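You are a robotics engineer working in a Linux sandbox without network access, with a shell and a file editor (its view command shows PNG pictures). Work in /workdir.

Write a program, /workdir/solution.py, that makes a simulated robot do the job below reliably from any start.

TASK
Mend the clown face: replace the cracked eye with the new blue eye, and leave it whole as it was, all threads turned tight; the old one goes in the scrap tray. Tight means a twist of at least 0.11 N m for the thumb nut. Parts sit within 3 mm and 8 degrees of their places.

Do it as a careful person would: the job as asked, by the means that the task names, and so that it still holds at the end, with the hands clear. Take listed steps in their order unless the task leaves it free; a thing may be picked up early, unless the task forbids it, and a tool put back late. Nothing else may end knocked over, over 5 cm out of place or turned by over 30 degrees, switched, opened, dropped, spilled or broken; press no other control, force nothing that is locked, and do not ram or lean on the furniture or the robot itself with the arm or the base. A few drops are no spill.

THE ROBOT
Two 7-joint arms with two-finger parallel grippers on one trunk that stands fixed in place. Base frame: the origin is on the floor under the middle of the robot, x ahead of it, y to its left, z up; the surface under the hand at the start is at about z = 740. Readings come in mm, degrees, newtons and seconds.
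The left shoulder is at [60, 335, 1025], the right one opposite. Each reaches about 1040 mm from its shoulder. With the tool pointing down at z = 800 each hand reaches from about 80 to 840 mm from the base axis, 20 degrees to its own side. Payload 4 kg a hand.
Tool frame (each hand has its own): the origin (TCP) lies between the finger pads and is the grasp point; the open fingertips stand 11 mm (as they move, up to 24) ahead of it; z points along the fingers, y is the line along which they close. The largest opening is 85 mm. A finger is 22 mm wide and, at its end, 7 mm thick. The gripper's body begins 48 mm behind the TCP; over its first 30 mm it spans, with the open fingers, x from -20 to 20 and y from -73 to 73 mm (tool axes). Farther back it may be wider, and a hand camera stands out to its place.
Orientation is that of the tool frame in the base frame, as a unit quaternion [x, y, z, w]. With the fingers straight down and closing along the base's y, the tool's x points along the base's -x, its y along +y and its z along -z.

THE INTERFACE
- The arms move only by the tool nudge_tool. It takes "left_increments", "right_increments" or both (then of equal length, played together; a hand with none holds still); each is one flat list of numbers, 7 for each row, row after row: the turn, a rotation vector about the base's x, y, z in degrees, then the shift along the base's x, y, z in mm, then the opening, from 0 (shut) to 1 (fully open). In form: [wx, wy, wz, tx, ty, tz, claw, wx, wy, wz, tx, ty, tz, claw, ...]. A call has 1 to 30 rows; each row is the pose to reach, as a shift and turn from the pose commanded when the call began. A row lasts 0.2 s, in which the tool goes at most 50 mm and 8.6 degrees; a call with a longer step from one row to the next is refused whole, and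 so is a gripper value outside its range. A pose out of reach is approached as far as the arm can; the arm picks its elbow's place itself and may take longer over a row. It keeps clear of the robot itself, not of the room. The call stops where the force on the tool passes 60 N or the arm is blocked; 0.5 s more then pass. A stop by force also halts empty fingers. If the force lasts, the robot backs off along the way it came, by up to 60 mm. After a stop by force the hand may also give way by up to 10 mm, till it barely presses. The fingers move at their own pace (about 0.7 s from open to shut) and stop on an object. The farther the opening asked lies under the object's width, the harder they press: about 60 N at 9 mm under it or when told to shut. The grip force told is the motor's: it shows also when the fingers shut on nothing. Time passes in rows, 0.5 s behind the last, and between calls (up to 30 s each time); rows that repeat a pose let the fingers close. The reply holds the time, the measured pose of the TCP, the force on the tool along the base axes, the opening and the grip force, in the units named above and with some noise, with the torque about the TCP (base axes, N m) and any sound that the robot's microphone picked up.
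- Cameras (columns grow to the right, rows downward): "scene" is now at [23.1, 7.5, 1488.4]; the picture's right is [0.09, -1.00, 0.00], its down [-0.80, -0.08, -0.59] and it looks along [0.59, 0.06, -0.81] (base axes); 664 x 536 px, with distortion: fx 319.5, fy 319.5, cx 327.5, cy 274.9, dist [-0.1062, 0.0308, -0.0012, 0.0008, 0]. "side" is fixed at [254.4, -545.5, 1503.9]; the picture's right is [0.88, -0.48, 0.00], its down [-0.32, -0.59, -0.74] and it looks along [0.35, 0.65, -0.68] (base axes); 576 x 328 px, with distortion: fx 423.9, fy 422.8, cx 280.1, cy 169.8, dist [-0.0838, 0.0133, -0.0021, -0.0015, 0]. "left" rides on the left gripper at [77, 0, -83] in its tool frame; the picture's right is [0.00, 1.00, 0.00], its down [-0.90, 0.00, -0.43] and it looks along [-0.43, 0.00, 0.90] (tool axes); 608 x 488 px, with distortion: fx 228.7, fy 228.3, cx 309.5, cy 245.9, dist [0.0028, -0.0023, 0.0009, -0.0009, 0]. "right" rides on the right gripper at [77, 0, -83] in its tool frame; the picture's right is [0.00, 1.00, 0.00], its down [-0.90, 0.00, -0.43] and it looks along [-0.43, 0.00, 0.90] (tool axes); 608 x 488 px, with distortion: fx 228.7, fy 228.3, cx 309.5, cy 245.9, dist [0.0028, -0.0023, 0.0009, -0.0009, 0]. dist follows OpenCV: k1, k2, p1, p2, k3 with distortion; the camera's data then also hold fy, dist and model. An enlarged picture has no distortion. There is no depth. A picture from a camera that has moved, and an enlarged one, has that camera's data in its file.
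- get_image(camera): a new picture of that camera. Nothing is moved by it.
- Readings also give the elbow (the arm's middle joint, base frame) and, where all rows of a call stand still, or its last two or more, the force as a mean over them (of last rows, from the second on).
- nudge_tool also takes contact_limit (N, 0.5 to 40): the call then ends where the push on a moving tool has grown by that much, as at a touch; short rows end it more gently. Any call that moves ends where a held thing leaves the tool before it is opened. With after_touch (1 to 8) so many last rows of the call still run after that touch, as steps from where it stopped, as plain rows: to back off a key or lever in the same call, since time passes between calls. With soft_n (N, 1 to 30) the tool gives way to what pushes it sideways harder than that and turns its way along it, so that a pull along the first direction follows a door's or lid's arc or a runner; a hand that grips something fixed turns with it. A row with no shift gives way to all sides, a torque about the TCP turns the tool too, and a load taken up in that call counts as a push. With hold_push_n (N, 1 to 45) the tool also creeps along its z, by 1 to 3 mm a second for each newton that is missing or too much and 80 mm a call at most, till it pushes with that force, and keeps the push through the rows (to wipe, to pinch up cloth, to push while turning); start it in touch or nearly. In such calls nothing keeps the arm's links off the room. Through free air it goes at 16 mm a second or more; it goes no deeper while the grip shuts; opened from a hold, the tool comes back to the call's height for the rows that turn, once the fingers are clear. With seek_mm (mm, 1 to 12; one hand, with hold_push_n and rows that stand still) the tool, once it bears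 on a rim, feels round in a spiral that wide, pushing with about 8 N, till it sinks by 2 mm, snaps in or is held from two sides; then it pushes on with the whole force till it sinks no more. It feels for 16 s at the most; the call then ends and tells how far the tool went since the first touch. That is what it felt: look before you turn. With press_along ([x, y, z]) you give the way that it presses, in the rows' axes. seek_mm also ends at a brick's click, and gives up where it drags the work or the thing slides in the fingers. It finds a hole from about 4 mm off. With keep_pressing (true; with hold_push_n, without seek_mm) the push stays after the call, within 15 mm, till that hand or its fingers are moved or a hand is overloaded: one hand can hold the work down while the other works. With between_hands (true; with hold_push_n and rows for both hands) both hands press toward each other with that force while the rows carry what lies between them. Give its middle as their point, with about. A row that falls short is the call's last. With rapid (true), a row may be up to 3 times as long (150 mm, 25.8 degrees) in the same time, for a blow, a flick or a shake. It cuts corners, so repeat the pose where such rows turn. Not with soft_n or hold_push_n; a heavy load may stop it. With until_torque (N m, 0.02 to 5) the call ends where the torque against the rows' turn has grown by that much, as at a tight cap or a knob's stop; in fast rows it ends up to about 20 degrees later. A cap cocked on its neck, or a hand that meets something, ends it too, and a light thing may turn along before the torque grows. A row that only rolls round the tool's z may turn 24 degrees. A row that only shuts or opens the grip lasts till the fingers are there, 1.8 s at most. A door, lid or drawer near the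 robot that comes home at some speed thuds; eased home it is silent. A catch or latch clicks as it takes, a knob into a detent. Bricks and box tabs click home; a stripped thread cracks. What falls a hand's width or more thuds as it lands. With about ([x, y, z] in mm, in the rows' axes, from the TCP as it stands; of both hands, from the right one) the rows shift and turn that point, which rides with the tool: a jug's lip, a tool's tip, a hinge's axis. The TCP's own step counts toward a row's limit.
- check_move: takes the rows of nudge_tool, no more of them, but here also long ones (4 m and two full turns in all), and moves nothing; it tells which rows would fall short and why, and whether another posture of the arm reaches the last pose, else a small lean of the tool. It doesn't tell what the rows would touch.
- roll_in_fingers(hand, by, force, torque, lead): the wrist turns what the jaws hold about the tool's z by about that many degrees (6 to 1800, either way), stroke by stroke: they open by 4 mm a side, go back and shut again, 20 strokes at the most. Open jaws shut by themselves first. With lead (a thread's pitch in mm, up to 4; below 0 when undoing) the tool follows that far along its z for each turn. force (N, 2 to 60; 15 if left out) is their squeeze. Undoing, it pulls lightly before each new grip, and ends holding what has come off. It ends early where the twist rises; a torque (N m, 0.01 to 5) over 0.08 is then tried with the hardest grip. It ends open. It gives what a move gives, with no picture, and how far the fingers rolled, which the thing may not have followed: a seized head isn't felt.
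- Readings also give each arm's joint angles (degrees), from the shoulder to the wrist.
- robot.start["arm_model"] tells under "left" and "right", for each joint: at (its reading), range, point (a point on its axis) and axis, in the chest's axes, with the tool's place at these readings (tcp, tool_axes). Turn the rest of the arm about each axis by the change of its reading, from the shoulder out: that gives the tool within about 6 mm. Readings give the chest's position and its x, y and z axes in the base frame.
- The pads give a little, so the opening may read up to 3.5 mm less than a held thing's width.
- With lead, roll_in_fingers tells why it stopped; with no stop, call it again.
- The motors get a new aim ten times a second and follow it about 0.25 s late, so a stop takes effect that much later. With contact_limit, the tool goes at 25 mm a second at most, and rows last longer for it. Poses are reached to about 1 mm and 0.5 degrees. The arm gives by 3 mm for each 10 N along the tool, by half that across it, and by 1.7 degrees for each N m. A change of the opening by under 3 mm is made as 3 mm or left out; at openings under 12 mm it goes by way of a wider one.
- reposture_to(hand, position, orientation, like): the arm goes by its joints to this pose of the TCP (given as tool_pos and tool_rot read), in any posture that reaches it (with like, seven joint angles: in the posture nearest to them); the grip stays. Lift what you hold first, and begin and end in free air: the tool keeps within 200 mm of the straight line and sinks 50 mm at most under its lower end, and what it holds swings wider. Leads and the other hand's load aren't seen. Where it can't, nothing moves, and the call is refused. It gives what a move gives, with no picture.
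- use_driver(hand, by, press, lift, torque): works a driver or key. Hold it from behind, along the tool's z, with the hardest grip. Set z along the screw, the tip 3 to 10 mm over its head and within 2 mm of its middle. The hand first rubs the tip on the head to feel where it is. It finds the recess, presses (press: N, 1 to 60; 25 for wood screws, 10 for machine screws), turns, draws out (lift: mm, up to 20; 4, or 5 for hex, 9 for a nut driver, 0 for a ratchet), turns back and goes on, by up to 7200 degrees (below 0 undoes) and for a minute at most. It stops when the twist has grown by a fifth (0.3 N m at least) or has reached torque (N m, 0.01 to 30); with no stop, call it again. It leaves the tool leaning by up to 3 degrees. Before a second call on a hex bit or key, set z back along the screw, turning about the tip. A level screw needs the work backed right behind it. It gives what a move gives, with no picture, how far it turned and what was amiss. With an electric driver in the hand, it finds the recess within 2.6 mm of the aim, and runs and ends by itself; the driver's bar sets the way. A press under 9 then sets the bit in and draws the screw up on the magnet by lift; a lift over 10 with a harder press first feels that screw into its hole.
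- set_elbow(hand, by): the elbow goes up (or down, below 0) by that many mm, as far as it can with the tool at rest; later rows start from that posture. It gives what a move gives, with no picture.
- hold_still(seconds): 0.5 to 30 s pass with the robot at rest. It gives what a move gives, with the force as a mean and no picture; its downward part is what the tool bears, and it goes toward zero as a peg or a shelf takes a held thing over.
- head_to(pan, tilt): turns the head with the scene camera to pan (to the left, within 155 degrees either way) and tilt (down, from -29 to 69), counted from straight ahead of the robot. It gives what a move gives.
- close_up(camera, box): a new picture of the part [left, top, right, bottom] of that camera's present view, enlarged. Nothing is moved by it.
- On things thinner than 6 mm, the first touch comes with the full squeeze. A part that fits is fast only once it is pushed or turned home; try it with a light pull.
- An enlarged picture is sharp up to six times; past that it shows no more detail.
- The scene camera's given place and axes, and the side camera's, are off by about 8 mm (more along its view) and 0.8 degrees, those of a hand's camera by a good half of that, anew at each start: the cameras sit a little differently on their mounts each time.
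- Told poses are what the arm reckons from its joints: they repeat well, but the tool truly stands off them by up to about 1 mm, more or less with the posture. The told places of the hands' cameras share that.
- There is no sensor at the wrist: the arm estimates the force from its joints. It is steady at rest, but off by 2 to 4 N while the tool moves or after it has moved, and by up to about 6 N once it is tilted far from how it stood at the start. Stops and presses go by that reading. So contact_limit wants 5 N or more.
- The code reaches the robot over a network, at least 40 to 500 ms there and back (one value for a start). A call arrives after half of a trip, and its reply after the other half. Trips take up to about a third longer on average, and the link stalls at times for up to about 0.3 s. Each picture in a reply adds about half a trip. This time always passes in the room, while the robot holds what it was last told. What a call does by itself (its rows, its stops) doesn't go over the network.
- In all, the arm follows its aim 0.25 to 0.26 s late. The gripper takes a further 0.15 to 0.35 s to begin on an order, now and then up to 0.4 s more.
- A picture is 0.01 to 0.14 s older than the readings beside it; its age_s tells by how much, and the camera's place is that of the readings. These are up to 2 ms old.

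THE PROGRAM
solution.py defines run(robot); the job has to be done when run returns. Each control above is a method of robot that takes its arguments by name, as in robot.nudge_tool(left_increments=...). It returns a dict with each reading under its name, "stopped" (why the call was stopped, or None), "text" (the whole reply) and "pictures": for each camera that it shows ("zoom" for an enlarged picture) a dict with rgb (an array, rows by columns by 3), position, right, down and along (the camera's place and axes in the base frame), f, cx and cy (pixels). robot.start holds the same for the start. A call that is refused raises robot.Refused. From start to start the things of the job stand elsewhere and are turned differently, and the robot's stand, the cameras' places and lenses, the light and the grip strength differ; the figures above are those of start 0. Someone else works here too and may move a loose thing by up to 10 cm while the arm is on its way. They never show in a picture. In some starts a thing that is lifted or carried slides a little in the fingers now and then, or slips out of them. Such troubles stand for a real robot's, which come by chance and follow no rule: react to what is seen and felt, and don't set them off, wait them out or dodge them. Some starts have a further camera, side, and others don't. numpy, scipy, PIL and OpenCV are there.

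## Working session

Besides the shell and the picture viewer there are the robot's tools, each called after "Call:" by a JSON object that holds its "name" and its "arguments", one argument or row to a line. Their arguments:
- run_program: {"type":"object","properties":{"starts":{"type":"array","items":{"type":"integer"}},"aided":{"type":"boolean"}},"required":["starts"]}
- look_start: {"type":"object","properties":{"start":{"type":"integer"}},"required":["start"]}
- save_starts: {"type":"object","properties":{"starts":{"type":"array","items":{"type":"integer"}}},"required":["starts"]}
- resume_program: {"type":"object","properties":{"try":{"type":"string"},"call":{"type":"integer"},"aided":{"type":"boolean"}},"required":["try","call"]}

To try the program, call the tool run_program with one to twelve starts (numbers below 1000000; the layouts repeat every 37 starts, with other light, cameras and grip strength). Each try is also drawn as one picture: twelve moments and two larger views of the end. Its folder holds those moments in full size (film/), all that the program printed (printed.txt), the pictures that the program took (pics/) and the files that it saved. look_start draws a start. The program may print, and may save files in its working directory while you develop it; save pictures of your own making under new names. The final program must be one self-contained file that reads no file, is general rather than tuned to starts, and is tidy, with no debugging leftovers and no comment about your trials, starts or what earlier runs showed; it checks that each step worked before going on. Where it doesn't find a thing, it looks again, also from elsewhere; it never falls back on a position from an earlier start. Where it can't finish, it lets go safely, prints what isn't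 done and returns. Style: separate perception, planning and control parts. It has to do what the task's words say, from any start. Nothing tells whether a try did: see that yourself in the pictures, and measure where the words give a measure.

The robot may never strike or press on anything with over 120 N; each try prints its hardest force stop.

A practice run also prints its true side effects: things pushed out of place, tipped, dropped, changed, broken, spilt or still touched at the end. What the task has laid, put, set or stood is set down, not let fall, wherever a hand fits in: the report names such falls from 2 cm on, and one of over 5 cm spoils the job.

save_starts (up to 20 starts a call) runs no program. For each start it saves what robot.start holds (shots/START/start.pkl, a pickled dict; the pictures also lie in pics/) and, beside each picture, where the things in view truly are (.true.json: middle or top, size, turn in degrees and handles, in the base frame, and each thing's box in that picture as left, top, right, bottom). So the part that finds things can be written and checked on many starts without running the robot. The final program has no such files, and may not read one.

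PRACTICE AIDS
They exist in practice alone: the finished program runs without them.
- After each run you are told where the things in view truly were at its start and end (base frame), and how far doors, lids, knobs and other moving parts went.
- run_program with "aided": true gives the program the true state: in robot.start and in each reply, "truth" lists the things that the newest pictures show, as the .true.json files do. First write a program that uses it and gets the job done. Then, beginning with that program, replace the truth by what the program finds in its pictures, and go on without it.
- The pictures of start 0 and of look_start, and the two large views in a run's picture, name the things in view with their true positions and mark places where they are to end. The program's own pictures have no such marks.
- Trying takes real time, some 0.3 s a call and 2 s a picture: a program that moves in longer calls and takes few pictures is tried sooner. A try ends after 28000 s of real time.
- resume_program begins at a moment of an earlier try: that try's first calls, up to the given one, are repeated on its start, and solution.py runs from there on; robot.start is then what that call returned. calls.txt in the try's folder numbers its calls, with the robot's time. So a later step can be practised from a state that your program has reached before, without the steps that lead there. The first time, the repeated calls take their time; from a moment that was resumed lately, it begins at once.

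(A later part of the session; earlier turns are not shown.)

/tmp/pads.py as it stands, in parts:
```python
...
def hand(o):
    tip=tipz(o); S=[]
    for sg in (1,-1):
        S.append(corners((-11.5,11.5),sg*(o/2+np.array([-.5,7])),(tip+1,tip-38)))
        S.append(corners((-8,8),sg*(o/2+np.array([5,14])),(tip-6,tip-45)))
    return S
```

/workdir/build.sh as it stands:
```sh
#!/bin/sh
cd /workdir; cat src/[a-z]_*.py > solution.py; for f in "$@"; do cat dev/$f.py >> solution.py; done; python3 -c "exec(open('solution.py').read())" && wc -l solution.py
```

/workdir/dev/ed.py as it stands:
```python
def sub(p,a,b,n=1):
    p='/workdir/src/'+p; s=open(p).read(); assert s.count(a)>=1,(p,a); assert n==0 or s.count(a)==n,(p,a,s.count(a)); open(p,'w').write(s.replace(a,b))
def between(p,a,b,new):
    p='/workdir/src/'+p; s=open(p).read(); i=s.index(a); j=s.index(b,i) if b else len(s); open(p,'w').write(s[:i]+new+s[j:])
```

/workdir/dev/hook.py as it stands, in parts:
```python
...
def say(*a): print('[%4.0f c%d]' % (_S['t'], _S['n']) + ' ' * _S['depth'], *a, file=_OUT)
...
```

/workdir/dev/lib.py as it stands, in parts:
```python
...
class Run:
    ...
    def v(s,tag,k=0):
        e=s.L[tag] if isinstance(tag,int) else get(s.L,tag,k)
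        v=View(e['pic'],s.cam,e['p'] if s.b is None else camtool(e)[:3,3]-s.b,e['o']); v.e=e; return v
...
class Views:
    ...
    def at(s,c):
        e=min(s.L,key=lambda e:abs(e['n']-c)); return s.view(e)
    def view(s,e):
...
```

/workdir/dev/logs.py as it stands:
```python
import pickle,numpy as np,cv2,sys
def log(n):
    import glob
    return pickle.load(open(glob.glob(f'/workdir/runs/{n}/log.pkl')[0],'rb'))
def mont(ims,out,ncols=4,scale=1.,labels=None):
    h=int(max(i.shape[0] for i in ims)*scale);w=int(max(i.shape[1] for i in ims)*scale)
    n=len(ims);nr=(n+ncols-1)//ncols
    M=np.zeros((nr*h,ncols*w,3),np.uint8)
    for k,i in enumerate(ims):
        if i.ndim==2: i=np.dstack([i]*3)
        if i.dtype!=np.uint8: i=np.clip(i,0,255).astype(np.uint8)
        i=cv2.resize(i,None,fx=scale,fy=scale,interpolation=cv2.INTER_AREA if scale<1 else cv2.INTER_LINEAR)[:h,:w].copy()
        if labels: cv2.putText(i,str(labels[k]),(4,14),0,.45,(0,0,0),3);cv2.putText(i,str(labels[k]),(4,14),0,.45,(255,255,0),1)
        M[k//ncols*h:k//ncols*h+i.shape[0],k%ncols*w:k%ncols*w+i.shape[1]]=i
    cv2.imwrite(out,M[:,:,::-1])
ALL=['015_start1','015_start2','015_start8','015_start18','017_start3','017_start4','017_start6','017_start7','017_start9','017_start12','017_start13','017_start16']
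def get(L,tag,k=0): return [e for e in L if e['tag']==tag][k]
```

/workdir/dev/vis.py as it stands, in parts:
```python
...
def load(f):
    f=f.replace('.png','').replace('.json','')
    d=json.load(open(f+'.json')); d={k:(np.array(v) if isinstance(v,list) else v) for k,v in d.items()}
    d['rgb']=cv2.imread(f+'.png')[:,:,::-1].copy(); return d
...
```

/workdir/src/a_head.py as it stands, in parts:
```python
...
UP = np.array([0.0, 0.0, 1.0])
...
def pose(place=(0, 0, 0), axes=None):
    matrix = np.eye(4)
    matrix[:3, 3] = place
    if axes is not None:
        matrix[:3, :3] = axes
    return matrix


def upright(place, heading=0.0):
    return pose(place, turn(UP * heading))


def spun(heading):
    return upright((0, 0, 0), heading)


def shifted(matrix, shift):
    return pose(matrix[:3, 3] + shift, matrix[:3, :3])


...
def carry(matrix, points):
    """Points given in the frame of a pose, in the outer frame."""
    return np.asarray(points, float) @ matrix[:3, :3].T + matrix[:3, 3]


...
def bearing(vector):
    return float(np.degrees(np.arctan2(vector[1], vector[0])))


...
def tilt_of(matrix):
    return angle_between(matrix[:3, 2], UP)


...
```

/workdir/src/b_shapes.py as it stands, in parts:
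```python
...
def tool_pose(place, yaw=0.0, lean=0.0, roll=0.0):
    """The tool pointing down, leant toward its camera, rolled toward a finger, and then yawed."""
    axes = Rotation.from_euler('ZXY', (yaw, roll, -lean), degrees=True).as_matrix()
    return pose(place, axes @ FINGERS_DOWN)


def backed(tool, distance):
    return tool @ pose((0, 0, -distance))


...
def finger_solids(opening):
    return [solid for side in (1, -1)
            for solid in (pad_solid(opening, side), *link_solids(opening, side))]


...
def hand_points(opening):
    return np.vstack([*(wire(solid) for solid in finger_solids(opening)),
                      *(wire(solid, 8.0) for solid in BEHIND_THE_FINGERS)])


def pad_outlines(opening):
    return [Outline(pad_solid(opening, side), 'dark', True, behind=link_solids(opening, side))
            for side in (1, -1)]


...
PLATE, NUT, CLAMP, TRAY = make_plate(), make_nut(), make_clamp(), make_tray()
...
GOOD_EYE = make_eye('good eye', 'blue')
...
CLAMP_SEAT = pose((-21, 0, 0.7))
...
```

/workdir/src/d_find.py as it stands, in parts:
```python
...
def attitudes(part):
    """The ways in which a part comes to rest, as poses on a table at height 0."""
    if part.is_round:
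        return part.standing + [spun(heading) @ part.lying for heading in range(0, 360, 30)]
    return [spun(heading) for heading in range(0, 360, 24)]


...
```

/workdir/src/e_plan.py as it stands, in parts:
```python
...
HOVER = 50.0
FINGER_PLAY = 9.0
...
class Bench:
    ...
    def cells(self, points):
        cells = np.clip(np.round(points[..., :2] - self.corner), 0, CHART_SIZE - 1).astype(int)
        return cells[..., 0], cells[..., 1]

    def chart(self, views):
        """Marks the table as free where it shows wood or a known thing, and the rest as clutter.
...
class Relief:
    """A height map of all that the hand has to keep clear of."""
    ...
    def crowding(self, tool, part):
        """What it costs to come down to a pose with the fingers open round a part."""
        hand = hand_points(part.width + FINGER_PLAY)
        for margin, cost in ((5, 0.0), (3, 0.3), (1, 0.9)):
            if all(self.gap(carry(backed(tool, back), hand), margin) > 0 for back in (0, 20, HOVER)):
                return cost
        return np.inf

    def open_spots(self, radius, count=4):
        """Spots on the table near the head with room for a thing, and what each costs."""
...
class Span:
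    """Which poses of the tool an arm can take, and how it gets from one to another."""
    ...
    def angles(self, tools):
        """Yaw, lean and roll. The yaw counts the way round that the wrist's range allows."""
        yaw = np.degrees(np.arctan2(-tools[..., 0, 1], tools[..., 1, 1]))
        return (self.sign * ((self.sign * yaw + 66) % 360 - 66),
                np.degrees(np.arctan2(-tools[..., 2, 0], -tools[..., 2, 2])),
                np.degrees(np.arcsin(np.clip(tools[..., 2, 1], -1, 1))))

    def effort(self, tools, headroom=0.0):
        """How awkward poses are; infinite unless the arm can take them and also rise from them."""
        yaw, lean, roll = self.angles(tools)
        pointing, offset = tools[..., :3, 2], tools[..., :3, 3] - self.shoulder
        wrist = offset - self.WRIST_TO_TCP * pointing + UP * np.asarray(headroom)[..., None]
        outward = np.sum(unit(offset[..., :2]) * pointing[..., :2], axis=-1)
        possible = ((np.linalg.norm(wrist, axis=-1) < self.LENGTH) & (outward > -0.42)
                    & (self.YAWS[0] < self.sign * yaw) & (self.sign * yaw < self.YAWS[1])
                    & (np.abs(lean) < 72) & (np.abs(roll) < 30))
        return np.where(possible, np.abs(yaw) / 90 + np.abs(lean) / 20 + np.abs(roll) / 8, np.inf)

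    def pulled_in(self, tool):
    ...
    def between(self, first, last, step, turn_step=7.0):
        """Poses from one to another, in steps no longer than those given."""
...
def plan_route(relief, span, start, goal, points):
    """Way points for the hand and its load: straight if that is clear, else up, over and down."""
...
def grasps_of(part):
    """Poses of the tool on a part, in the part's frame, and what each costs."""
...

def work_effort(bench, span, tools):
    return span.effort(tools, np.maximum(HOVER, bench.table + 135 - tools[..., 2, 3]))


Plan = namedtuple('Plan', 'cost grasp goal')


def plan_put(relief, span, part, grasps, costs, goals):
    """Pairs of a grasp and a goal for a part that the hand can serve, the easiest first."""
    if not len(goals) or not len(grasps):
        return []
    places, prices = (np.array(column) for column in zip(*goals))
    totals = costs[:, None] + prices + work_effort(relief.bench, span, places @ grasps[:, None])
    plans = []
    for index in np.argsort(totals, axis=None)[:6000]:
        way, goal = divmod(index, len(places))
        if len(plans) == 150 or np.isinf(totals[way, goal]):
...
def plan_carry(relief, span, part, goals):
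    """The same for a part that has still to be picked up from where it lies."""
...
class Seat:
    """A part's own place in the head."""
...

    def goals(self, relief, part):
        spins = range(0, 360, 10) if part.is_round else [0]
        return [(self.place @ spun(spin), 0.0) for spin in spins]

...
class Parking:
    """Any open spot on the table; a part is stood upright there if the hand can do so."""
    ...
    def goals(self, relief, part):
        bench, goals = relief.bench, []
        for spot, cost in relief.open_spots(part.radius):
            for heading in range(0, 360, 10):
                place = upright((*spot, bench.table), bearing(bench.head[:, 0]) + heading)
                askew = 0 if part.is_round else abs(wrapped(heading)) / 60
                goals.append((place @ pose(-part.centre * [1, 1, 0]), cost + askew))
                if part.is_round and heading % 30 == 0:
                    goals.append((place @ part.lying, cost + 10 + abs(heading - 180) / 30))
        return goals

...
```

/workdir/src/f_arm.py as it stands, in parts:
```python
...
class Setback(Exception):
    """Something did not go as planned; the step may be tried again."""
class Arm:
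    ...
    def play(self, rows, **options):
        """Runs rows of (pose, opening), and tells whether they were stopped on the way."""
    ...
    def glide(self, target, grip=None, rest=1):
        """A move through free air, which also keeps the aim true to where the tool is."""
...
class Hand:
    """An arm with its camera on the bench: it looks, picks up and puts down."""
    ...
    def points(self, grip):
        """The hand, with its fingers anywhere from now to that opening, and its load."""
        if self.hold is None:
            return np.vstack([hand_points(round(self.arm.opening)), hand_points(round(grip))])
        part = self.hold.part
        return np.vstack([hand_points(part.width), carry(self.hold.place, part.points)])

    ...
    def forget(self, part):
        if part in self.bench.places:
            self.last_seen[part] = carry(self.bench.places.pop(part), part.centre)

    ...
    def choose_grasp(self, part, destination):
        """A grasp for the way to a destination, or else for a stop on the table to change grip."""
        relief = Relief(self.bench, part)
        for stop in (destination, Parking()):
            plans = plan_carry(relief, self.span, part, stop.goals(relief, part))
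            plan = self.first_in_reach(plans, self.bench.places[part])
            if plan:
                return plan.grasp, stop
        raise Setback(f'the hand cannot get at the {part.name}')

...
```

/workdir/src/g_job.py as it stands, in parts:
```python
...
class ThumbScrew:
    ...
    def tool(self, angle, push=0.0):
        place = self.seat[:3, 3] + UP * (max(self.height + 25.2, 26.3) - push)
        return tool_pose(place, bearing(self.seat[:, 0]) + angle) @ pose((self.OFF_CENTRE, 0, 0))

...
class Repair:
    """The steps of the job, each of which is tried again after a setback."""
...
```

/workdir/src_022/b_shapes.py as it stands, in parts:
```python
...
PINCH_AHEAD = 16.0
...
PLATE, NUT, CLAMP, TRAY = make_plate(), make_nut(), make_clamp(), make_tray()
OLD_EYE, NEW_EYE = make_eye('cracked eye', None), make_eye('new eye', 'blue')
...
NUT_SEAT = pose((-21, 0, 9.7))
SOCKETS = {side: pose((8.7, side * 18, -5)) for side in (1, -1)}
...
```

```bash
cd /workdir && ls shots && python3 - <<'E'
import pickle,glob
ids={}
for f in glob.glob('/workdir/shots/*/start.pkl'):
    s=pickle.load(open(f,'rb')); ids[int(f.split('/')[-2])]=[round(x) for x in list(s['left_tool_pos'])+list(s['right_tool_pos'])]
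open('/workdir/dev/inject.py','w').write('''
# ---------------------------------------------------------------- dev only: fault injection
_IDS = %r
'''%ids+'''
_PLAN = []
def _scenario(robot):
    p = np.r_[robot.start['left_tool_pos'], robot.start['right_tool_pos']]
    s = min(_IDS, key=lambda k: np.linalg.norm(p - _IDS[k]))
    _PLAN[:] = _SCEN.get(s, []); say('INJECT plan', s, _PLAN)
_put0, _travel0, _bring0, _run0 = Hand.put, Hand.travel, Repair.bring, run
def _put1(self, dest):
    _S['dest'] = type(dest).__name__
    try: return _put0(self, dest)
    finally: _S['dest'] = None
def _travel1(self, tool, grip=None):
    for f in _PLAN:
        if self.hold and f[0] == 'drop' and f[1] == self.hold.part.name and (f[2] == _S.get('dest') or f[2] == 'Scrap' and not _S.get('dest')):
            _PLAN.remove(f); arm = self.arm
            route = plan_route(Relief(self.bench), self.span, arm.aim, tool, self.points(0))
            arm.glide(route[0], rest=1)
            way = [route[0]] + self.span.between(route[0], route[1], 5.0)
            k = int(round(f[3] * (len(way) - 1)))
            arm.glide(way[k], rest=1)
            say('INJECT drop', f, arm.tool[:3, 3])
            with suppress(Setback): arm.play([(arm.aim, 30)] * 2)
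            with suppress(Setback): arm.play([(arm.aim, 0)] * 2)
            raise Setback('the part slipped out of the fingers (injected)')
    return _travel0(self, tool, grip)
class _Forced(Parking):
    def __init__(s, rest, tilt, headings): s.rest, s.tilt, s.headings = rest, tilt, headings
    def goals(s, relief, part): return [(upright((*spot, relief.bench.table), h) @ s.rest, cost) for spot, cost in relief.open_spots(part.radius) for h in s.headings]
    def has(s, bench, part): return abs(tilt_of(bench.places[part]) - s.tilt) < 20
def _bring1(self, part, dest):
    _bring0(self, part, dest)
    for f in _PLAN:
        if f[0] == 'overturn' and part is NUT and type(dest) is Parking:
            _PLAN.remove(f); say('INJECT overturn')
            _bring0(self, NUT, _Forced(NUT.lying, 90, range(-60, 61, 10)))
            if f[1]: _bring0(self, NUT, _Forced(NUT.standing[1], 180, range(0, 360, 10)))
            say('INJECT done'); self.hand.forget(NUT); break
Hand.put, Hand.travel, Repair.bring = _put1, _travel1, _bring1
def run(robot):
    _scenario(robot); _run0(robot)
''')
E
cat > dev/scen1.py <<'E'
_SCEN = {0: [('overturn', 1)], 1: [('drop', 'new eye', 'Seat', 0)], 2: [('drop', 'cracked eye', 'Scrap', .6)], 3: [('drop', 'new eye', 'Seat', 1)],
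         4: [('drop', 'cracked eye', 'Scrap', 1)], 5: [('drop', 'thumb nut', 'Parking', 0), ('drop', 'eye clamp', 'Seat', 1)],
         6: [('drop', 'face plate', 'Parking', 0), ('drop', 'face plate', 'Seat', 1)], 7: [('drop', 'face plate', 'Parking', .35)],
         8: [('drop', 'eye clamp', 'Parking', .3), ('drop', 'thumb nut', 'Seat', .85)], 9: [('drop', 'cracked eye', 'Scrap', 0), ('drop', 'new eye', 'Seat', .8)],
         11: [('overturn', 1)], 16: [('drop', 'eye clamp', 'Parking', 0), ('drop', 'thumb nut', 'Seat', 1)]}
E
./build.sh hook scen1 inject; rm -f out.txt; python3 - <<'E'
exec(open('/workdir/dev/lib.py').read())
print([len(grasps_of(p)[0]) for p in (NUT,NEW_EYE,CLAMP,PLATE)], len(attitudes(NUT)), len(attitudes(NEW_EYE)), len(attitudes(CLAMP)))
# offline planning of the flip
import time
V=Views('022_start13'); v=V.at(267); b=v.bench
sp=Span(dict({'chest position':[0,0,1025],'chest axes':np.eye(3)}),'right')
b.places[NUT]=upright([500,-149,740])@NUT.standing[1]
seat=Seat(b.head@shifted(NUT_SEAT,UP*6.8))
for k in range(5):
    t=time.time(); r=Relief(b,NUT)
    for stop in (seat,Parking()):
        pl=plan_carry(r,sp,NUT,stop.goals(r,NUT))
        if pl: break
    p=pl[0]; print(type(stop).__name__,'%.1f'%p.cost,np.round(sp.angles(b.places[NUT]@p.grasp)),np.round(sp.angles(p.goal@p.grasp)),p.goal[:3,3],p.goal[:3,2],'%.1fs'%(time.time()-t))
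    b.places[NUT]=p.goal
    if stop is seat: break
E
```

```text
0
1
10
11
12
13
14
15
16
17
18
19
2
3
4
5
6
7
8
9
1859 solution.py
[5616, 3096, 156, 2808] 14 13 15Traceback (most recent call last):
  File "<stdin>", line 14, in <module>
IndexError: list index out of range
```

```bash
cd /workdir && cat > /tmp/e.py <<'E'
exec(open('/workdir/dev/ed.py').read())
between('e_plan.py','''    """Poses of the tool on a part, in the part's frame''',"    return (np.vstack([stance",'''    """Poses of the tool on a part, in the part's frame, and what each costs.

    A leaning tool is lifted, and may also be drawn aside, to clear the table under or beside it.
    """
    fingers, grasps, costs = np.vstack(finger_solids(part.width)), [], []
    for lean in (0, *np.outer((2, 4, 6, 9, 12, 16, *range(20, 101, 5)), (1, -1)).ravel()):
        tool = backed(tool_pose(part.pinch, 0, lean), PINCH_AHEAD)
        lift = max(0.0, part.floor - carry(tool, fingers)[:, 2].min())
        if lift > 5.5:
            continue
        for aside in (0, 4) if part.is_round and abs(lean) > 20 else (0,):
            grasp = shifted(tool, (-aside * np.sign(lean), 0, lift))
            grasps += [spun(spin) @ shifted(grasp, -part.pinch * [1, 1, 0]) for spin in part.spins]
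            costs += [aside / 2] * len(part.spins)
    grasps = pose(part.pinch * [1, 1, 0]) @ grasps
''')
E
python3 /tmp/e.py; cat > /tmp/b.py <<'E'
exec(open('/workdir/dev/lib.py').read())
print([len(grasps_of(p)[0]) for p in (NUT,NEW_EYE,CLAMP,PLATE)])
import time
for s,side in ((13,'right'),(12,'left'),(14,'left'),(3,'right')):
  V=Views(f'022_start{s}'); v=V.at(170); b=v.bench
  sp=Span(dict({'chest position':[0,0,1025],'chest axes':np.eye(3)}),side)
  r=Relief(b,NUT); spots=[x for x,_ in r.open_spots(12,4)]
  for part,att,seatp in [(NUT,NUT.standing[1],shifted(NUT_SEAT,UP*6.8))]*2+[(NUT,spun(h)@NUT.lying,shifted(NUT_SEAT,UP*6.8)) for h in (0,90)]+[(NEW_EYE,spun(h)@NEW_EYE.lying,SOCKETS[-1]) for h in (0,120,250)]:
    spots=spots[1:]+spots[:1]
    b.places.pop(OLD_EYE,0); b.places.pop(NUT,0); b.places.pop(NEW_EYE,0); b.places.pop(CLAMP,0)
    b.places[part]=upright([*spots[0],b.table])@att
    seat=Seat(b.head@seatp); o=f'{s} {part.name} {spots[0].round()} z{att[:3,2].round(1)}:'
    for k in range(5):
        t=time.time(); r=Relief(b,part)
        for stop in (seat,Parking()):
            pl=plan_carry(r,sp,part,stop.goals(r,part))
            if pl: break
        if not pl: o+=' FAIL'; break
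        p=pl[0]; o+=' | %s %.0f %s>%s z%s %.1fs'%(type(stop).__name__[:4],p.cost,np.round(sp.angles(b.places[part]@p.grasp))[:2],np.round(sp.angles(p.goal@p.grasp))[:2],p.goal[:3,2].round(1),time.time()-t)
        b.places[part]=p.goal
        if stop is seat: break
    print(o)
E
python3 /tmp/b.py
```

```text
[4536, 2556, 78, 1404]
13 thumb nut [595.   4.] z[ 0.  0. -1.]: FAIL
13 thumb nut [ 775. -176.] z[ 0.  0. -1.]: FAIL
13 thumb nut [775. -56.] z[1. 0. 0.]: | Park 14 [-0. 15.]>[-180.   15.] z[-1. -0.  0.] 0.4s | Seat 7 [ 0. 20.]>[-80. -70.] z[0. 0. 1.] 0.2s
13 thumb nut [ 775. -116.] z[0. 1. 0.]: | Park 18 [-90. -35.]>[-60. -35.] z[-0.5  0.9  0. ] 0.2s | Seat 8 [-60.  20.]>[-80. -70.] z[0. 0. 1.] 0.2s
13 new eye [595.   4.] z[ 1.   0.  -0.1]: | Park 11 [-0. -5.]>[-180.   -5.] z[-1.  -0.  -0.1] 0.2s | Seat 10 [-180.  -25.]>[40. 70.] z[0. 0. 1.] 0.2s
13 new eye [ 775. -176.] z[-0.5  0.9 -0.1]: | Seat 8 [-60.  25.]>[-70. -70.] z[0. 0. 1.] 0.1s
13 new eye [775. -56.] z[-0.3 -0.9 -0.1]: | Seat 9 [-110.  -25.]>[40. 70.] z[0. 0. 1.] 0.1s
12 thumb nut [675. 205.] z[ 0.  0. -1.]: FAIL
12 thumb nut [775.  25.] z[ 0.  0. -1.]: FAIL
12 thumb nut [775. 145.] z[1. 0. 0.]: | Park 13 [ 0. 10.]>[180.  10.] z[-1. -0.  0.] 0.3s | Seat 8 [ 0. 45.]>[ 60. -45.] z[0. 0. 1.] 0.2s
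12 thumb nut [775.  85.] z[0. 1. 0.]: | Seat 8 [ 90. -65.]>[ 0. 25.] z[0. 0. 1.] 0.1s
12 new eye [675. 205.] z[ 1.   0.  -0.1]: | Park 11 [180.   5.]>[0. 5.] z[-1.  -0.  -0.1] 0.1s | Seat 10 [180. -55.]>[70. 40.] z[0. 0. 1.] 0.3s
12 new eye [775.  25.] z[-0.5  0.9 -0.1]: | Park 13 [120. -15.]>[180. -15.] z[-1.  -0.  -0.1] 0.3s | Park 13 [180. -10.]>[180. -10.] z[-1.  -0.  -0.1] 0.4s | Park 13 [180. -10.]>[180. -10.] z[-1.  -0.  -0.1] 0.4s | Park 13 [180. -10.]>[180. -10.] z[-1.  -0.  -0.1] 0.5s | Park 13 [180. -10.]>[180. -10.] z[-1.  -0.  -0.1] 0.4s
12 new eye [775. 145.] z[-0.3 -0.9 -0.1]: | Park 14 [69.  5.]>[-1.  5.] z[-1.  -0.  -0.1] 0.2s | Park 13 [180. -10.]>[180. -10.] z[-1.  -0.  -0.1] 0.4s | Park 13 [180. -10.]>[180. -10.] z[-1.  -0.  -0.1] 0.4s | Park 13 [180. -10.]>[180. -10.] z[-1.  -0.  -0.1] 0.5s | Park 13 [180. -10.]>[180. -10.] z[-1.  -0.  -0.1] 0.5s
14 thumb nut [725.  25.] z[ 0.  0. -1.]: FAIL
14 thumb nut [725. 145.] z[ 0.  0. -1.]: FAIL
14 thumb nut [685. -25.] z[1. 0. 0.]: | Park 13 [ 0. 10.]>[180.  10.] z[-1. -0.  0.] 0.3s | Seat 8 [ 0. 20.]>[150. -70.] z[0. 0. 1.] 0.2s
14 thumb nut [725.  85.] z[0. 1. 0.]: | Seat 8 [ 90. -65.]>[ 0. 25.] z[0. 0. 1.] 0.2s
14 new eye [725.  25.] z[ 1.   0.  -0.1]: FAIL
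14 new eye [725. 145.] z[-0.5  0.9 -0.1]: | Seat 9 [120. -30.]>[70. 65.] z[0. 0. 1.] 0.2s
14 new eye [685. -25.] z[-0.3 -0.9 -0.1]: | Park 14 [69.  5.]>[-0.  5.] z[-1.  -0.  -0.1] 0.2s | Seat 10 [180. -25.]>[70. 70.] z[0. 0. 1.] 0.2s
3 thumb nut [774. -14.] z[ 0.  0. -1.]: FAIL
3 thumb nut [594. 106.] z[ 0.  0. -1.]: FAIL
3 thumb nut [714. 106.] z[1. 0. 0.]: | Park 17 [-180.  -20.]>[-60. -20.] z[-0.5  0.9  0. ] 0.3s | Park 12 [-60.  10.]>[ 0. 10.] z[-1. -0.  0.] 0.3s | Seat 7 [ 0. 20.]>[-80. -70.] z[0. 0. 1.] 0.2s
3 thumb nut [654. 106.] z[0. 1. 0.]: | Park 15 [-90. -10.]>[-60. -10.] z[-0.5  0.9  0. ] 0.2s | Park 12 [-60.  10.]>[ 0. 10.] z[-1. -0.  0.] 0.3s | Seat 7 [ 0. 20.]>[-80. -70.] z[0. 0. 1.] 0.2s
3 new eye [774. -14.] z[ 1.   0.  -0.1]: FAIL
3 new eye [594. 106.] z[-0.5  0.9 -0.1]: | Seat 9 [-59.  25.]>[-70. -70.] z[0. 0. 1.] 0.1s
3 new eye [714. 106.] z[-0.3 -0.9 -0.1]: | Seat 11 [-109.  -25.]>[40. 70.] z[0. 0. 1.] 0.1s
```

```bash
cd /workdir && cat > /tmp/c.py <<'E'
exec(open('/workdir/dev/lib.py').read())
V=Views(f'022_start13'); v=V.at(170); b=v.bench
sp=Span(dict({'chest position':[0,0,1025],'chest axes':np.eye(3)}),'right')
for p in (OLD_EYE,NUT,NEW_EYE,CLAMP): b.places.pop(p,0)
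for part,att in ((NUT,NUT.standing[1]),(NUT,np.eye(4)),(NUT,NUT.lying),(NEW_EYE,np.eye(4)),(NEW_EYE,NEW_EYE.lying)):
    b.places[part]=upright([595,44,b.table])@att; r=Relief(b,part)
    g,c=grasps_of(part); T=b.places[part]@g
    h=hand_points(part.width+FINGER_PLAY)
    low=(T[:,2,:3]@h.T).min(1)+T[:,2,3]-b.table
    e=work_effort(b,sp,T); y,l,ro=sp.angles(T)
    ok=np.isfinite(e)
    print(part.name,att[:3,2].round(1),'reach',sorted(set(l[ok].round().astype(int).tolist())),'\n   clear',sorted(set(l[ok&(low>0)].round().astype(int).tolist())))
    for L in (-55,-45,-35,25,35,45):
        m=ok&(abs(l-L)<1.5)
        if m.any(): print('     ',L,'low',sorted(set(low[m].round(1).tolist()))[-3:],'yaw',sorted(set(y[m].round().astype(int).tolist())))
    del b.places[part]
E
python3 /tmp/c.py
```

```text
thumb nut [ 0.  0. -1.] reach [-70, -65, -60, -55, -50, -45, -40, -35, -30, -25, -20, -16, -12, -9, -6, -4, -2, 0, 2, 4, 6, 9, 12, 16, 20, 25, 30, 35, 40, 45, 50, 55, 60, 65, 70] 
   clear [-70, -65, -60, -55, -50, -45, -40, -35, -30, -25, -20, -16, -12, -9, -6, -4, -2, 0, 2, 4, 6, 9, 12, 16, 20, 25, 30, 35, 40, 45]
      -55 low [1.7] yaw [-230, -220, -210, -200, -190, -180, -170, -160, -150, -140, -130, -120, -110, -100, -90, -80, -70, -60]
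      -45 low [1.7] yaw [-240, -230, -220, -210, -200, -190, -180, -170, -160, -150, -140, -130, -120, -110, -100, -90, -80, -70, -60, -50]
      -35 low [1.8] yaw [-240, -230, -220, -210, -200, -190, -180, -170, -160, -150, -140, -130, -120, -110, -100, -90, -80, -70, -60, -50]
      25 low [1.8] yaw [-260, -250, -240, -230, -220, -70, -60, -50, -40, -30, -20, -10, 0, 10, 20, 30, 40]
      35 low [1.8] yaw [-260, -250, -240, -230, -60, -50, -40, -30, -20, -10, 0, 10, 20, 30, 40]
      45 low [1.7] yaw [-260, -250, -240, -230, -60, -50, -40, -30, -20, -10, 0, 10, 20, 30, 40]
thumb nut [0. 0. 1.] reach [-70, -65, -60, -55, -50, -45, -40, -35, -30, -25, -20, -16, -12, -9, -6, -4, -2, 0, 2, 4, 6, 9, 12, 16, 20, 25, 30, 35, 40, 45, 50, 55, 60, 65, 70] 
   clear [-70, -65, -60, -55, -50, -45, -40, -35, -30, -25, -20, -16, -12, -9, -6, -4, -2, 0, 2, 4, 6, 9, 12, 16, 20, 25, 30, 35, 40, 45]
      -55 low [1.7] yaw [-230, -220, -210, -200, -190, -180, -170, -160, -150, -140, -130, -120, -110, -100, -90, -80, -70, -60]
      -45 low [1.7] yaw [-240, -230, -220, -210, -200, -190, -180, -170, -160, -150, -140, -130, -120, -110, -100, -90, -80, -70, -60, -50]
      -35 low [1.8] yaw [-240, -230, -220, -210, -200, -190, -180, -170, -160, -150, -140, -130, -120, -110, -100, -90, -80, -70, -60, -50]
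      25 low [1.8] yaw [-260, -250, -240, -230, -220, -70, -60, -50, -40, -30, -20, -10, 0, 10, 20, 30, 40]
      35 low [1.8] yaw [-260, -250, -240, -230, -60, -50, -40, -30, -20, -10, 0, 10, 20, 30, 40]
      45 low [1.7] yaw [-260, -250, -240, -230, -60, -50, -40, -30, -20, -10, 0, 10, 20, 30, 40]
thumb nut [1. 0. 0.] reach [-70, -65, -60, -55, -50, -45, -40, -35, -30, -25, -20, -15, -10, 10, 15, 20, 25, 30, 35, 40, 45, 50, 55, 60, 65, 70] 
   clear [-65, -60, -55, -50, -45, -40, -35, -30, -25, -20, -15, -10, 10, 15, 20, 25, 30, 35, 40, 45]
      -55 low [-3.1, -2.5, 0.9] yaw [-180]
      -45 low [-2.9, -2.3, 1.1] yaw [-180]
      -35 low [-2.5, -1.9, 1.5] yaw [-180]
      25 low [-1.9, -1.3, 2.1] yaw [0]
      35 low [-2.5, -1.9, 1.5] yaw [0]
      45 low [-2.9, -2.8, 1.1] yaw [0]
new eye [0. 0. 1.] reach [-70, -65, -60, -55, -50, -45, -40, -35, -30, -25, -20, -16, -12, -9, -6, -4, -2, 0, 2, 4, 6, 9, 12, 16, 20, 25, 30, 35, 40, 45, 50, 55, 60, 65, 70] 
   clear [-70, -65, -60, -55, -50, -45, -40, -35, -30, -25, -20, -16, -12, -9, -6, -4, -2, 0, 2, 4, 6, 9, 12, 16, 20, 25, 30, 35, 40, 45, 50]
      -55 low [11.9] yaw [-230, -220, -210, -200, -190, -180, -170, -160, -150, -140, -130, -120, -110, -100, -90, -80, -70, -60]
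      -45 low [12.2] yaw [-240, -230, -220, -210, -200, -190, -180, -170, -160, -150, -140, -130, -120, -110, -100, -90, -80, -70, -60, -50]
      -35 low [12.6] yaw [-240, -230, -220, -210, -200, -190, -180, -170, -160, -150, -140, -130, -120, -110, -100, -90, -80, -70, -60, -50]
      25 low [13.2] yaw [-260, -250, -240, -230, -220, -70, -60, -50, -40, -30, -20, -10, 0, 10, 20, 30, 40]
      35 low [12.6] yaw [-260, -250, -240, -230, -60, -50, -40, -30, -20, -10, 0, 10, 20, 30, 40]
      45 low [12.2] yaw [-260, -250, -240, -230, -60, -50, -40, -30, -20, -10, 0, 10, 20, 30, 40]
new eye [ 1.   0.  -0.1] reach [-21, -16, -15, -11, -10, -6, -5, 5, 6, 10, 11, 15, 16, 21] 
   clear [-10, -5, 5, 10]
```

```bash
cd /workdir && cat > /tmp/e.py <<'E'
exec(open('/workdir/dev/ed.py').read())
between('e_plan.py','''    """Poses of the tool on a part, in the part's frame''',"    return (np.vstack([stance",'''    """Poses of the tool on a part, in the part's frame, and what each costs.

    A leaning tool is lifted a little, and may be drawn aside, to clear what the part rests on.
    """
    fingers, grasps, costs = np.vstack(finger_solids(part.width)), [], []
    for lean in (0, *np.outer((2, 4, 6, 9, 12, 16, *range(20, 116, 5)), (1, -1)).ravel()):
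        tool = backed(tool_pose((0, 0, 0), 0, lean), PINCH_AHEAD)
        lift = max(0.0, part.floor - part.pinch[2] - carry(tool, fingers)[:, 2].min())
        for aside in (0, 4) if part.is_round and abs(lean) > 20 else (0,):
            grasp = shifted(tool, (-aside * np.sign(lean), 0, lift if lift < 5.5 else 0))
            if lift < 5.5 or part.is_round:
                grasps += [upright(part.pinch, spin) @ grasp for spin in part.spins]
                costs += [aside / 2] * len(part.spins)
''')
between('e_plan.py',"def work_effort(","Plan = namedtuple",'''def work_effort(bench, span, tools):
    """The effort of poses at which to grip or let go; infinite where the hand meets the table."""
    heights = tools[..., 2, 3] - bench.table
    lowest = np.min(tools[..., 2, :3] @ HAND_HULL.T, axis=-1) + heights
    return np.where(lowest > 0, span.effort(tools, np.maximum(HOVER, 135 - heights)), np.inf)


def righting_effort(relief, span, part, place):
    """What it would take to pick up a lying part by its top, so that it can then be stood up."""
    middle, heading = carry(place, part.pinch) + UP * 5, bearing(place[:, 2])
    tools = [backed(tool_pose(middle, heading + yaw, lean), PINCH_AHEAD)
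             for yaw, lean in ((180, 45), (0, -45))]
    return min(work_effort(relief.bench, span, tool) + relief.crowding(tool, part) for tool in tools)


''')
sub('e_plan.py',"def goals(self, relief, part):","def goals(self, relief, span, part):",3)
sub('e_plan.py',"""                    goals.append((place @ part.lying, cost + 10 + abs(heading - 180) / 30))
""","""                    lying = place @ part.lying
                    goals.append((lying, cost + 12 + righting_effort(relief, span, part, lying)))
""")
sub('f_arm.py',"goals(relief, part)","goals(relief, self.span, part)",2)
sub('e_plan.py',"""        return np.where(possible, np.abs(yaw) / 90 + np.abs(lean) / 20 + np.abs(roll) / 8, np.inf)
""","""        effort = np.abs(yaw) / 90 + np.abs(lean) / 20 + (lean / 50) ** 2 + np.abs(roll) / 8
        return np.where(possible, effort, np.inf)
""")
sub('b_shapes.py',"""def pad_outlines(""","""HAND_HULL = hand_points(28)[ConvexHull(hand_points(28)).vertices]


def pad_outlines(""")
E
python3 /tmp/e.py; sed -i 's/def goals(s, relief, part)/def goals(s, relief, span, part)/' dev/inject.py; cat > /tmp/b.py <<'E'
exec(open('/workdir/dev/lib.py').read())
print([len(grasps_of(p)[0]) for p in (NUT,NEW_EYE,CLAMP,PLATE)],len(HAND_HULL))
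import time
from multiprocessing import Pool
def job(s):
  rng=np.random.default_rng(s); out=[]
  V=Views(f'022_start{s}'); v=V.at(175); b=v.bench
  wide=[V.view(e) for e in V.L if e['tool'] is not None and e['pic']['f']<240 and e['n']<40]
  keep=dict(b.places); b.places={PLATE:b.head}
  for p in (TRAY,NEW_EYE): b.places[p]=V.at(60).bench.places[p]
  b.chart(wide[-4:]); b.places=keep
  side='left' if b.head[1,3]>0 else 'right'
  sp=Span(dict({'chest position':[0,0,1025],'chest axes':np.eye(3)}),side)
  b.places[GOOD_EYE]=b.head@SOCKETS[1]
  for k in range(9):
    part,att,seatp=[(NUT,NUT.standing[1],shifted(NUT_SEAT,UP*6.8)),(NUT,NUT.lying,shifted(NUT_SEAT,UP*6.8)),(NEW_EYE,NEW_EYE.lying,SOCKETS[-1])][k%3]
    for p in (OLD_EYE,NUT,NEW_EYE,CLAMP): b.places.pop(p,0)
    if part is NUT: b.places[NEW_EYE]=b.head@SOCKETS[-1]; b.places[CLAMP]=b.head@CLAMP_SEAT
    r=Relief(b)
    while True:
        xy=b.head[:2,3]+rng.uniform([-200,-190],[130,190]); pl=upright([*xy,b.table],rng.uniform(0,360))@att
        pts=carry(pl,part.points)
        if r.heights[1][b.cells(pts)].max()<b.table+1: break
    b.places[part]=pl
    seat=Seat(b.head@seatp); o=f'{s} {part.name[-3:]} {(xy-b.head[:2,3]).round()} x{xy[0]:.0f} z{pl[:3,2].round(1)}:'
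    for k in range(5):
        t=time.time(); r=Relief(b,part)
        for stop in (seat,Parking()):
            pl=plan_carry(r,sp,part,stop.goals(r,sp,part))
            if pl: break
        if not pl: o+=' FAIL'; break
        p=pl[0]; o+=' | %s %s>%s %.0fs'%(type(stop).__name__[:1]+('u' if p.goal[2,2]>.9 else 'l'),np.round(sp.angles(b.places[part]@p.grasp))[:2].astype(int),np.round(sp.angles(p.goal@p.grasp))[:2].astype(int),time.time()-t)
        b.places[part]=p.goal
        if stop is seat: break
    out.append(o)
  return out
with Pool(2) as P:
    for o in P.map(job,(1,2,3,4,6,7,8,10,12,13,14,15)): print('\n'.join(o))
E
python3 /tmp/b.py
```

```text
[6552, 3276, 78, 1404] 56
1 nut [113. -72.] x768 z[-0.  0. -1.]: FAIL
1 nut [ 73. -35.] x728 z[-1.  -0.3  0. ]: FAIL
1 eye [-191.   96.] x464 z[-1.  -0.2 -0.1]: | Su [194 -50]>[70 45] 0s
1 nut [-91. 110.] x563 z[-0.  0. -1.]: FAIL
1 nut [ -50. -139.] x604 z[-0.8  0.6  0. ]: | Su [145 -45]>[ 0 45] 0s
1 eye [-133.  -90.] x522 z[ 0.  -1.  -0.1]: | Su [90 30]>[240 -65] 0s
1 nut [-107.   -6.] x547 z[ 0. -0. -1.]: FAIL
1 nut [117.  85.] x772 z[-1.  -0.3  0. ]: | Su [195 -35]>[ 0 55] 0s
1 eye [-109. -129.] x546 z[ 1.  -0.2 -0.1]: | Pl [169   0]>[0 0] 0s | Su [180 -50]>[70 45] 0s
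2 nut [-114.  -77.] x541 z[ 0. -0. -1.]: FAIL
2 nut [-138. -169.] x517 z[-0.2  1.   0. ]: | Su [-81  30]>[-150  -60] 0s
2 eye [  9. 178.] x664 z[-0.4 -0.9 -0.1]: | Su [-114  -45]>[20 50] 0s
2 nut [ -71. -119.] x584 z[-0.  0. -1.]: FAIL
2 nut [-31. 149.] x623 z[ 0.2 -1.   0. ]: | Su [-81 -35]>[ 0 55] 0s
2 eye [-95. 161.] x560 z[-1.   0.2 -0.1]: | Su [-10  45]>[-70 -50] 0s
2 nut [-133.  146.] x521 z[-0. -0. -1.]: FAIL
2 nut [80. 55.] x735 z[-0.8  0.6  0. ]: FAIL
2 eye [-55. 149.] x599 z[-0.8 -0.7 -0.1]: | Su [41 30]>[-70 -65] 0s
3 nut [116. -82.] x770 z[-0. -0. -1.]: FAIL
3 nut [ 30. -79.] x684 z[1. 0. 0.]: | Pl [1 0]>[-150    0] 0s | Su [-150  -45]>[ 0 45] 0s
3 eye [121. -77.] x776 z[-0.4  0.9 -0.1]: | Su [-66  25]>[-70 -70] 0s
3 nut [94. 32.] x749 z[-0.  0. -1.]: FAIL
3 nut [  55. -178.] x709 z[-0.3 -1.   0. ]: FAIL
3 eye [ -76. -155.] x578 z[-0.5 -0.8 -0.1]: | Su [-122  -45]>[20 50] 0s
3 nut [ 107. -111.] x762 z[-0. -0. -1.]: FAIL
3 nut [-102.   92.] x553 z[-0.2 -1.   0. ]: | Su [-100  -30]>[ 0 60] 0s
3 eye [-128.  125.] x526 z[-0.5 -0.8 -0.1]: | Su [-123  -50]>[20 45] 0s
4 nut [111.   4.] x717 z[ 0. -0. -1.]: FAIL
4 nut [  65. -124.] x671 z[ 0.7 -0.7  0. ]: | Pl [134 -10]>[  0 -10] 0s | Su [ 0 45]>[150 -45] 0s
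4 eye [-20. 153.] x585 z[-1.   0.1 -0.1]: | Su [172 -50]>[70 45] 0s
4 nut [-58. 110.] x548 z[ 0. -0. -1.]: FAIL
4 nut [-78. 178.] x528 z[ 0.9 -0.4  0. ]: | Su [-26 -25]>[30 65] 0s
4 eye [111.  63.] x717 z[ 0.7  0.7 -0.1]: | Pl [48  5]>[150   5] 0s | Su [150 -50]>[70 45] 0s
4 nut [116. -57.] x722 z[ 0.  0. -1.]: FAIL
4 nut [ -8. -88.] x598 z[ 0.9 -0.4  0. ]: | Pl [155   0]>[0 0] 0s | Su [ 0 45]>[150 -45] 0s
4 eye [-128.   73.] x477 z[ 0.1 -1.  -0.1]: FAIL
6 nut [-76. 185.] x579 z[-0. -0. -1.]: FAIL
6 nut [ 23. -65.] x678 z[-0.4 -0.9  0. ]: FAIL
6 eye [-197.  182.] x458 z[ 0.5 -0.9 -0.1]: | Su [118  30]>[230 -65] 0s
6 nut [  59. -172.] x714 z[ 0.  0. -1.]: FAIL
6 nut [ 80. -26.] x736 z[-0.7 -0.7  0. ]: FAIL
6 eye [  86. -137.] x741 z[-0.9  0.4 -0.1]: | Su [158 -40]>[40 55] 0s
6 nut [ -6. -69.] x649 z[-0.  0. -1.]: FAIL
6 nut [ 93. -17.] x748 z[-1.  -0.2  0. ]: | Su [194 -20]>[10 70] 0s
6 eye [-81. -71.] x575 z[ 0.7 -0.7 -0.1]: | Pl [137   0]>[-30   0] 0s | Su [150 -45]>[60 50] 0s
7 nut [  6. 151.] x661 z[ 0. -0. -1.]: FAIL
7 nut [-126.  -76.] x530 z[ 0.7 -0.7  0. ]: | Pl [134   0]>[0 0] 0s | Su [ 0 45]>[150 -45] 0s
7 eye [-198.  122.] x457 z[ 0.3 -1.  -0.1]: | Su [107  25]>[220 -70] 0s
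7 nut [-46. -75.] x610 z[-0.  0. -1.]: FAIL
7 nut [-17. 188.] x638 z[ 0.3 -1.   0. ]: | Su [105  20]>[150 -70] 0s
7 eye [  5. 186.] x661 z[ 0.2  1.  -0.1]: | Pl [78  0]>[150   0] 0s | Su [150 -45]>[60 50] 0s
7 nut [-147.   43.] x508 z[ 0.  0. -1.]: FAIL
7 nut [103.  49.] x758 z[-1.  -0.1  0. ]: | Su [185 -20]>[-30  70] 0s
7 eye [-36. -96.] x619 z[ 1.   0.1 -0.1]: | Pl [ 4 15]>[150  15] 0s | Su [150 -45]>[60 50] 0s
8 nut [-92. 185.] x563 z[-0.  0. -1.]: FAIL
8 nut [-42. -98.] x613 z[-0.  1.  0.]: | Su [-267  -25]>[ 0 65] 0s
8 eye [-139. -116.] x516 z[ 0.4 -0.9 -0.1]: | Su [-67 -50]>[20 45] 0s
8 nut [-60. -93.] x594 z[-0. -0. -1.]: | Pl [-147  -50]>[-90  40] 1s | Su [-90 -45]>[ 0 45] 0s
8 nut [-150.  -49.] x504 z[-0.2  1.   0. ]: | Su [-78  35]>[-150  -55] 0s
8 eye [-194. -121.] x460 z[-0.8  0.6 -0.1]: | Su [-38  45]>[-70 -50] 0s
8 nut [   0. -105.] x655 z[ 0.  0. -1.]: FAIL
8 nut [ -91. -153.] x564 z[-0.7  0.7  0. ]: | Su [-48  35]>[-150  -55] 0s
8 eye [-183.  173.] x472 z[-0.2 -1.  -0.1]: | Su [-101  -45]>[20 50] 0s
10 nut [ 115. -111.] x770 z[ 0. -0. -1.]: FAIL
10 nut [ 27. 130.] x682 z[-0.9  0.5  0. ]: | Su [-27  35]>[-150  -55] 0s
10 eye [116. 124.] x771 z[-0.5  0.8 -0.1]: FAIL
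10 nut [-10.  96.] x645 z[ 0. -0. -1.]: FAIL
10 nut [ 108. -135.] x763 z[-0. -1.  0.]: | Pl [-92  -5]>[-180   -5] 0s | Su [ 0 35]>[-150  -55] 0s
10 eye [-154.  154.] x501 z[ 0.1  1.  -0.1]: | Pl [-99  -5]>[ 0 -5] 0s | Su [ 0 45]>[-70 -50] 0s
10 nut [ 82. -74.] x736 z[ 0. -0. -1.]: FAIL
10 nut [ -0. -63.] x655 z[-0.4 -0.9  0. ]: | Pl [-116  -10]>[-180  -10] 0s | Su [ 0 35]>[-150  -55] 0s
10 eye [-149.  -95.] x506 z[ 0.7 -0.7 -0.1]: | Su [-47 -45]>[20 50] 0s
12 nut [-117.  170.] x538 z[ 0.  0. -1.]: FAIL
12 nut [-141.  -57.] x514 z[0.1 1.  0. ]: | Pl [83 10]>[150  10] 0s | Su [150 -45]>[ 0 45] 0s
12 eye [  21. -146.] x676 z[ 0.8 -0.6 -0.1]: | Pl [143 -10]>[  0 -10] 0s | Su [180 -50]>[70 45] 0s
12 nut [  83. -189.] x738 z[-0. -0. -1.]: | Pl [195 -55]>[210  35] 1s | Su [30 30]>[150 -60] 0s
12 nut [-165.  -92.] x490 z[-0.9  0.5  0. ]: | Su [-30  20]>[150 -70] 0s
12 eye [-115. -119.] x540 z[-0.5 -0.9 -0.1]: | Su [241 -50]>[70 45] 0s
12 nut [112. 161.] x767 z[ 0. -0. -1.]: FAIL
12 nut [-179.  166.] x476 z[-0.6 -0.8  0. ]: | Su [54 45]>[150 -45] 0s
12 eye [ 88. -35.] x742 z[ 0.2  1.  -0.1]: FAIL
13 nut [ 85. 135.] x741 z[ 0. -0. -1.]: FAIL
13 nut [-114. -161.] x542 z[ 0.9 -0.3  0. ]: | Su [-19 -25]>[ 0 65] 0s
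13 eye [-173.  -23.] x483 z[ 0.4 -0.9 -0.1]: | Su [-66 -50]>[20 45] 0s
13 nut [69. -1.] x724 z[ 0.  0. -1.]: FAIL
13 nut [ 56. 182.] x712 z[-1.  -0.2  0. ]: | Su [-166  -45]>[ 0 45] 0s
13 eye [ 43. 187.] x699 z[ 1.   0.2 -0.1]: | Pl [11 15]>[-60  15] 0s | Su [-60 -50]>[20 45] 0s
13 nut [ -2. 178.] x653 z[ 0.  0. -1.]: FAIL
13 nut [-126.   19.] x529 z[-0.2 -1.   0. ]: | Su [-100  -45]>[ 0 45] 0s
13 eye [116.  61.] x772 z[-1.   0.3 -0.1]: | Su [-16  25]>[-70 -70] 0s
14 nut [ 74. -53.] x679 z[-0. -0. -1.]: FAIL
14 nut [84. 54.] x689 z[-1.  -0.3  0. ]: | Su [197 -20]>[-30  70] 0s
14 eye [52. 82.] x657 z[-1.   0.2 -0.1]: | Su [167 -25]>[70 70] 0s
14 nut [-11.  94.] x594 z[ 0.  0. -1.]: FAIL
14 nut [13. 90.] x619 z[-0.8  0.6  0. ]: | Su [144 -20]>[30 70] 0s
14 eye [ -33. -103.] x573 z[-0.6 -0.8 -0.1]: | Su [54 45]>[250 -50] 0s
14 nut [121. -76.] x726 z[-0.  0. -1.]: FAIL
14 nut [94. 20.] x699 z[-0.9  0.5  0. ]: | Pl [-28   0]>[0 0] 0s | Su [ 0 45]>[150 -45] 0s
14 eye [  21. -178.] x626 z[ 0.6  0.8 -0.1]: | Su [ 56 -25]>[70 70] 0s
15 nut [ 29. 120.] x634 z[-0.  0. -1.]: FAIL
15 nut [-17. 168.] x588 z[1.  0.1 0. ]: | Su [  7 -25]>[30 65] 0s
15 eye [-24. 169.] x581 z[-0.5  0.9 -0.1]: | Su [119 -25]>[40 70] 0s
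15 nut [ 52. 108.] x657 z[-0.  0. -1.]: FAIL
15 nut [ -6. -96.] x599 z[ 0.3 -1.   0. ]: | Pl [108   0]>[0 0] 0s | Su [ 0 45]>[150 -45] 0s
15 eye [-115.   66.] x490 z[ 0.9  0.5 -0.1]: | Su [ 27 -30]>[50 65] 0s
15 nut [-119.  -54.] x487 z[ 0.  0. -1.]: FAIL
15 nut [-114. -113.] x491 z[1.  0.2 0. ]: | Su [ 14 -30]>[-20  60] 0s
15 eye [-87. -12.] x518 z[-0.9  0.5 -0.1]: FAIL
```

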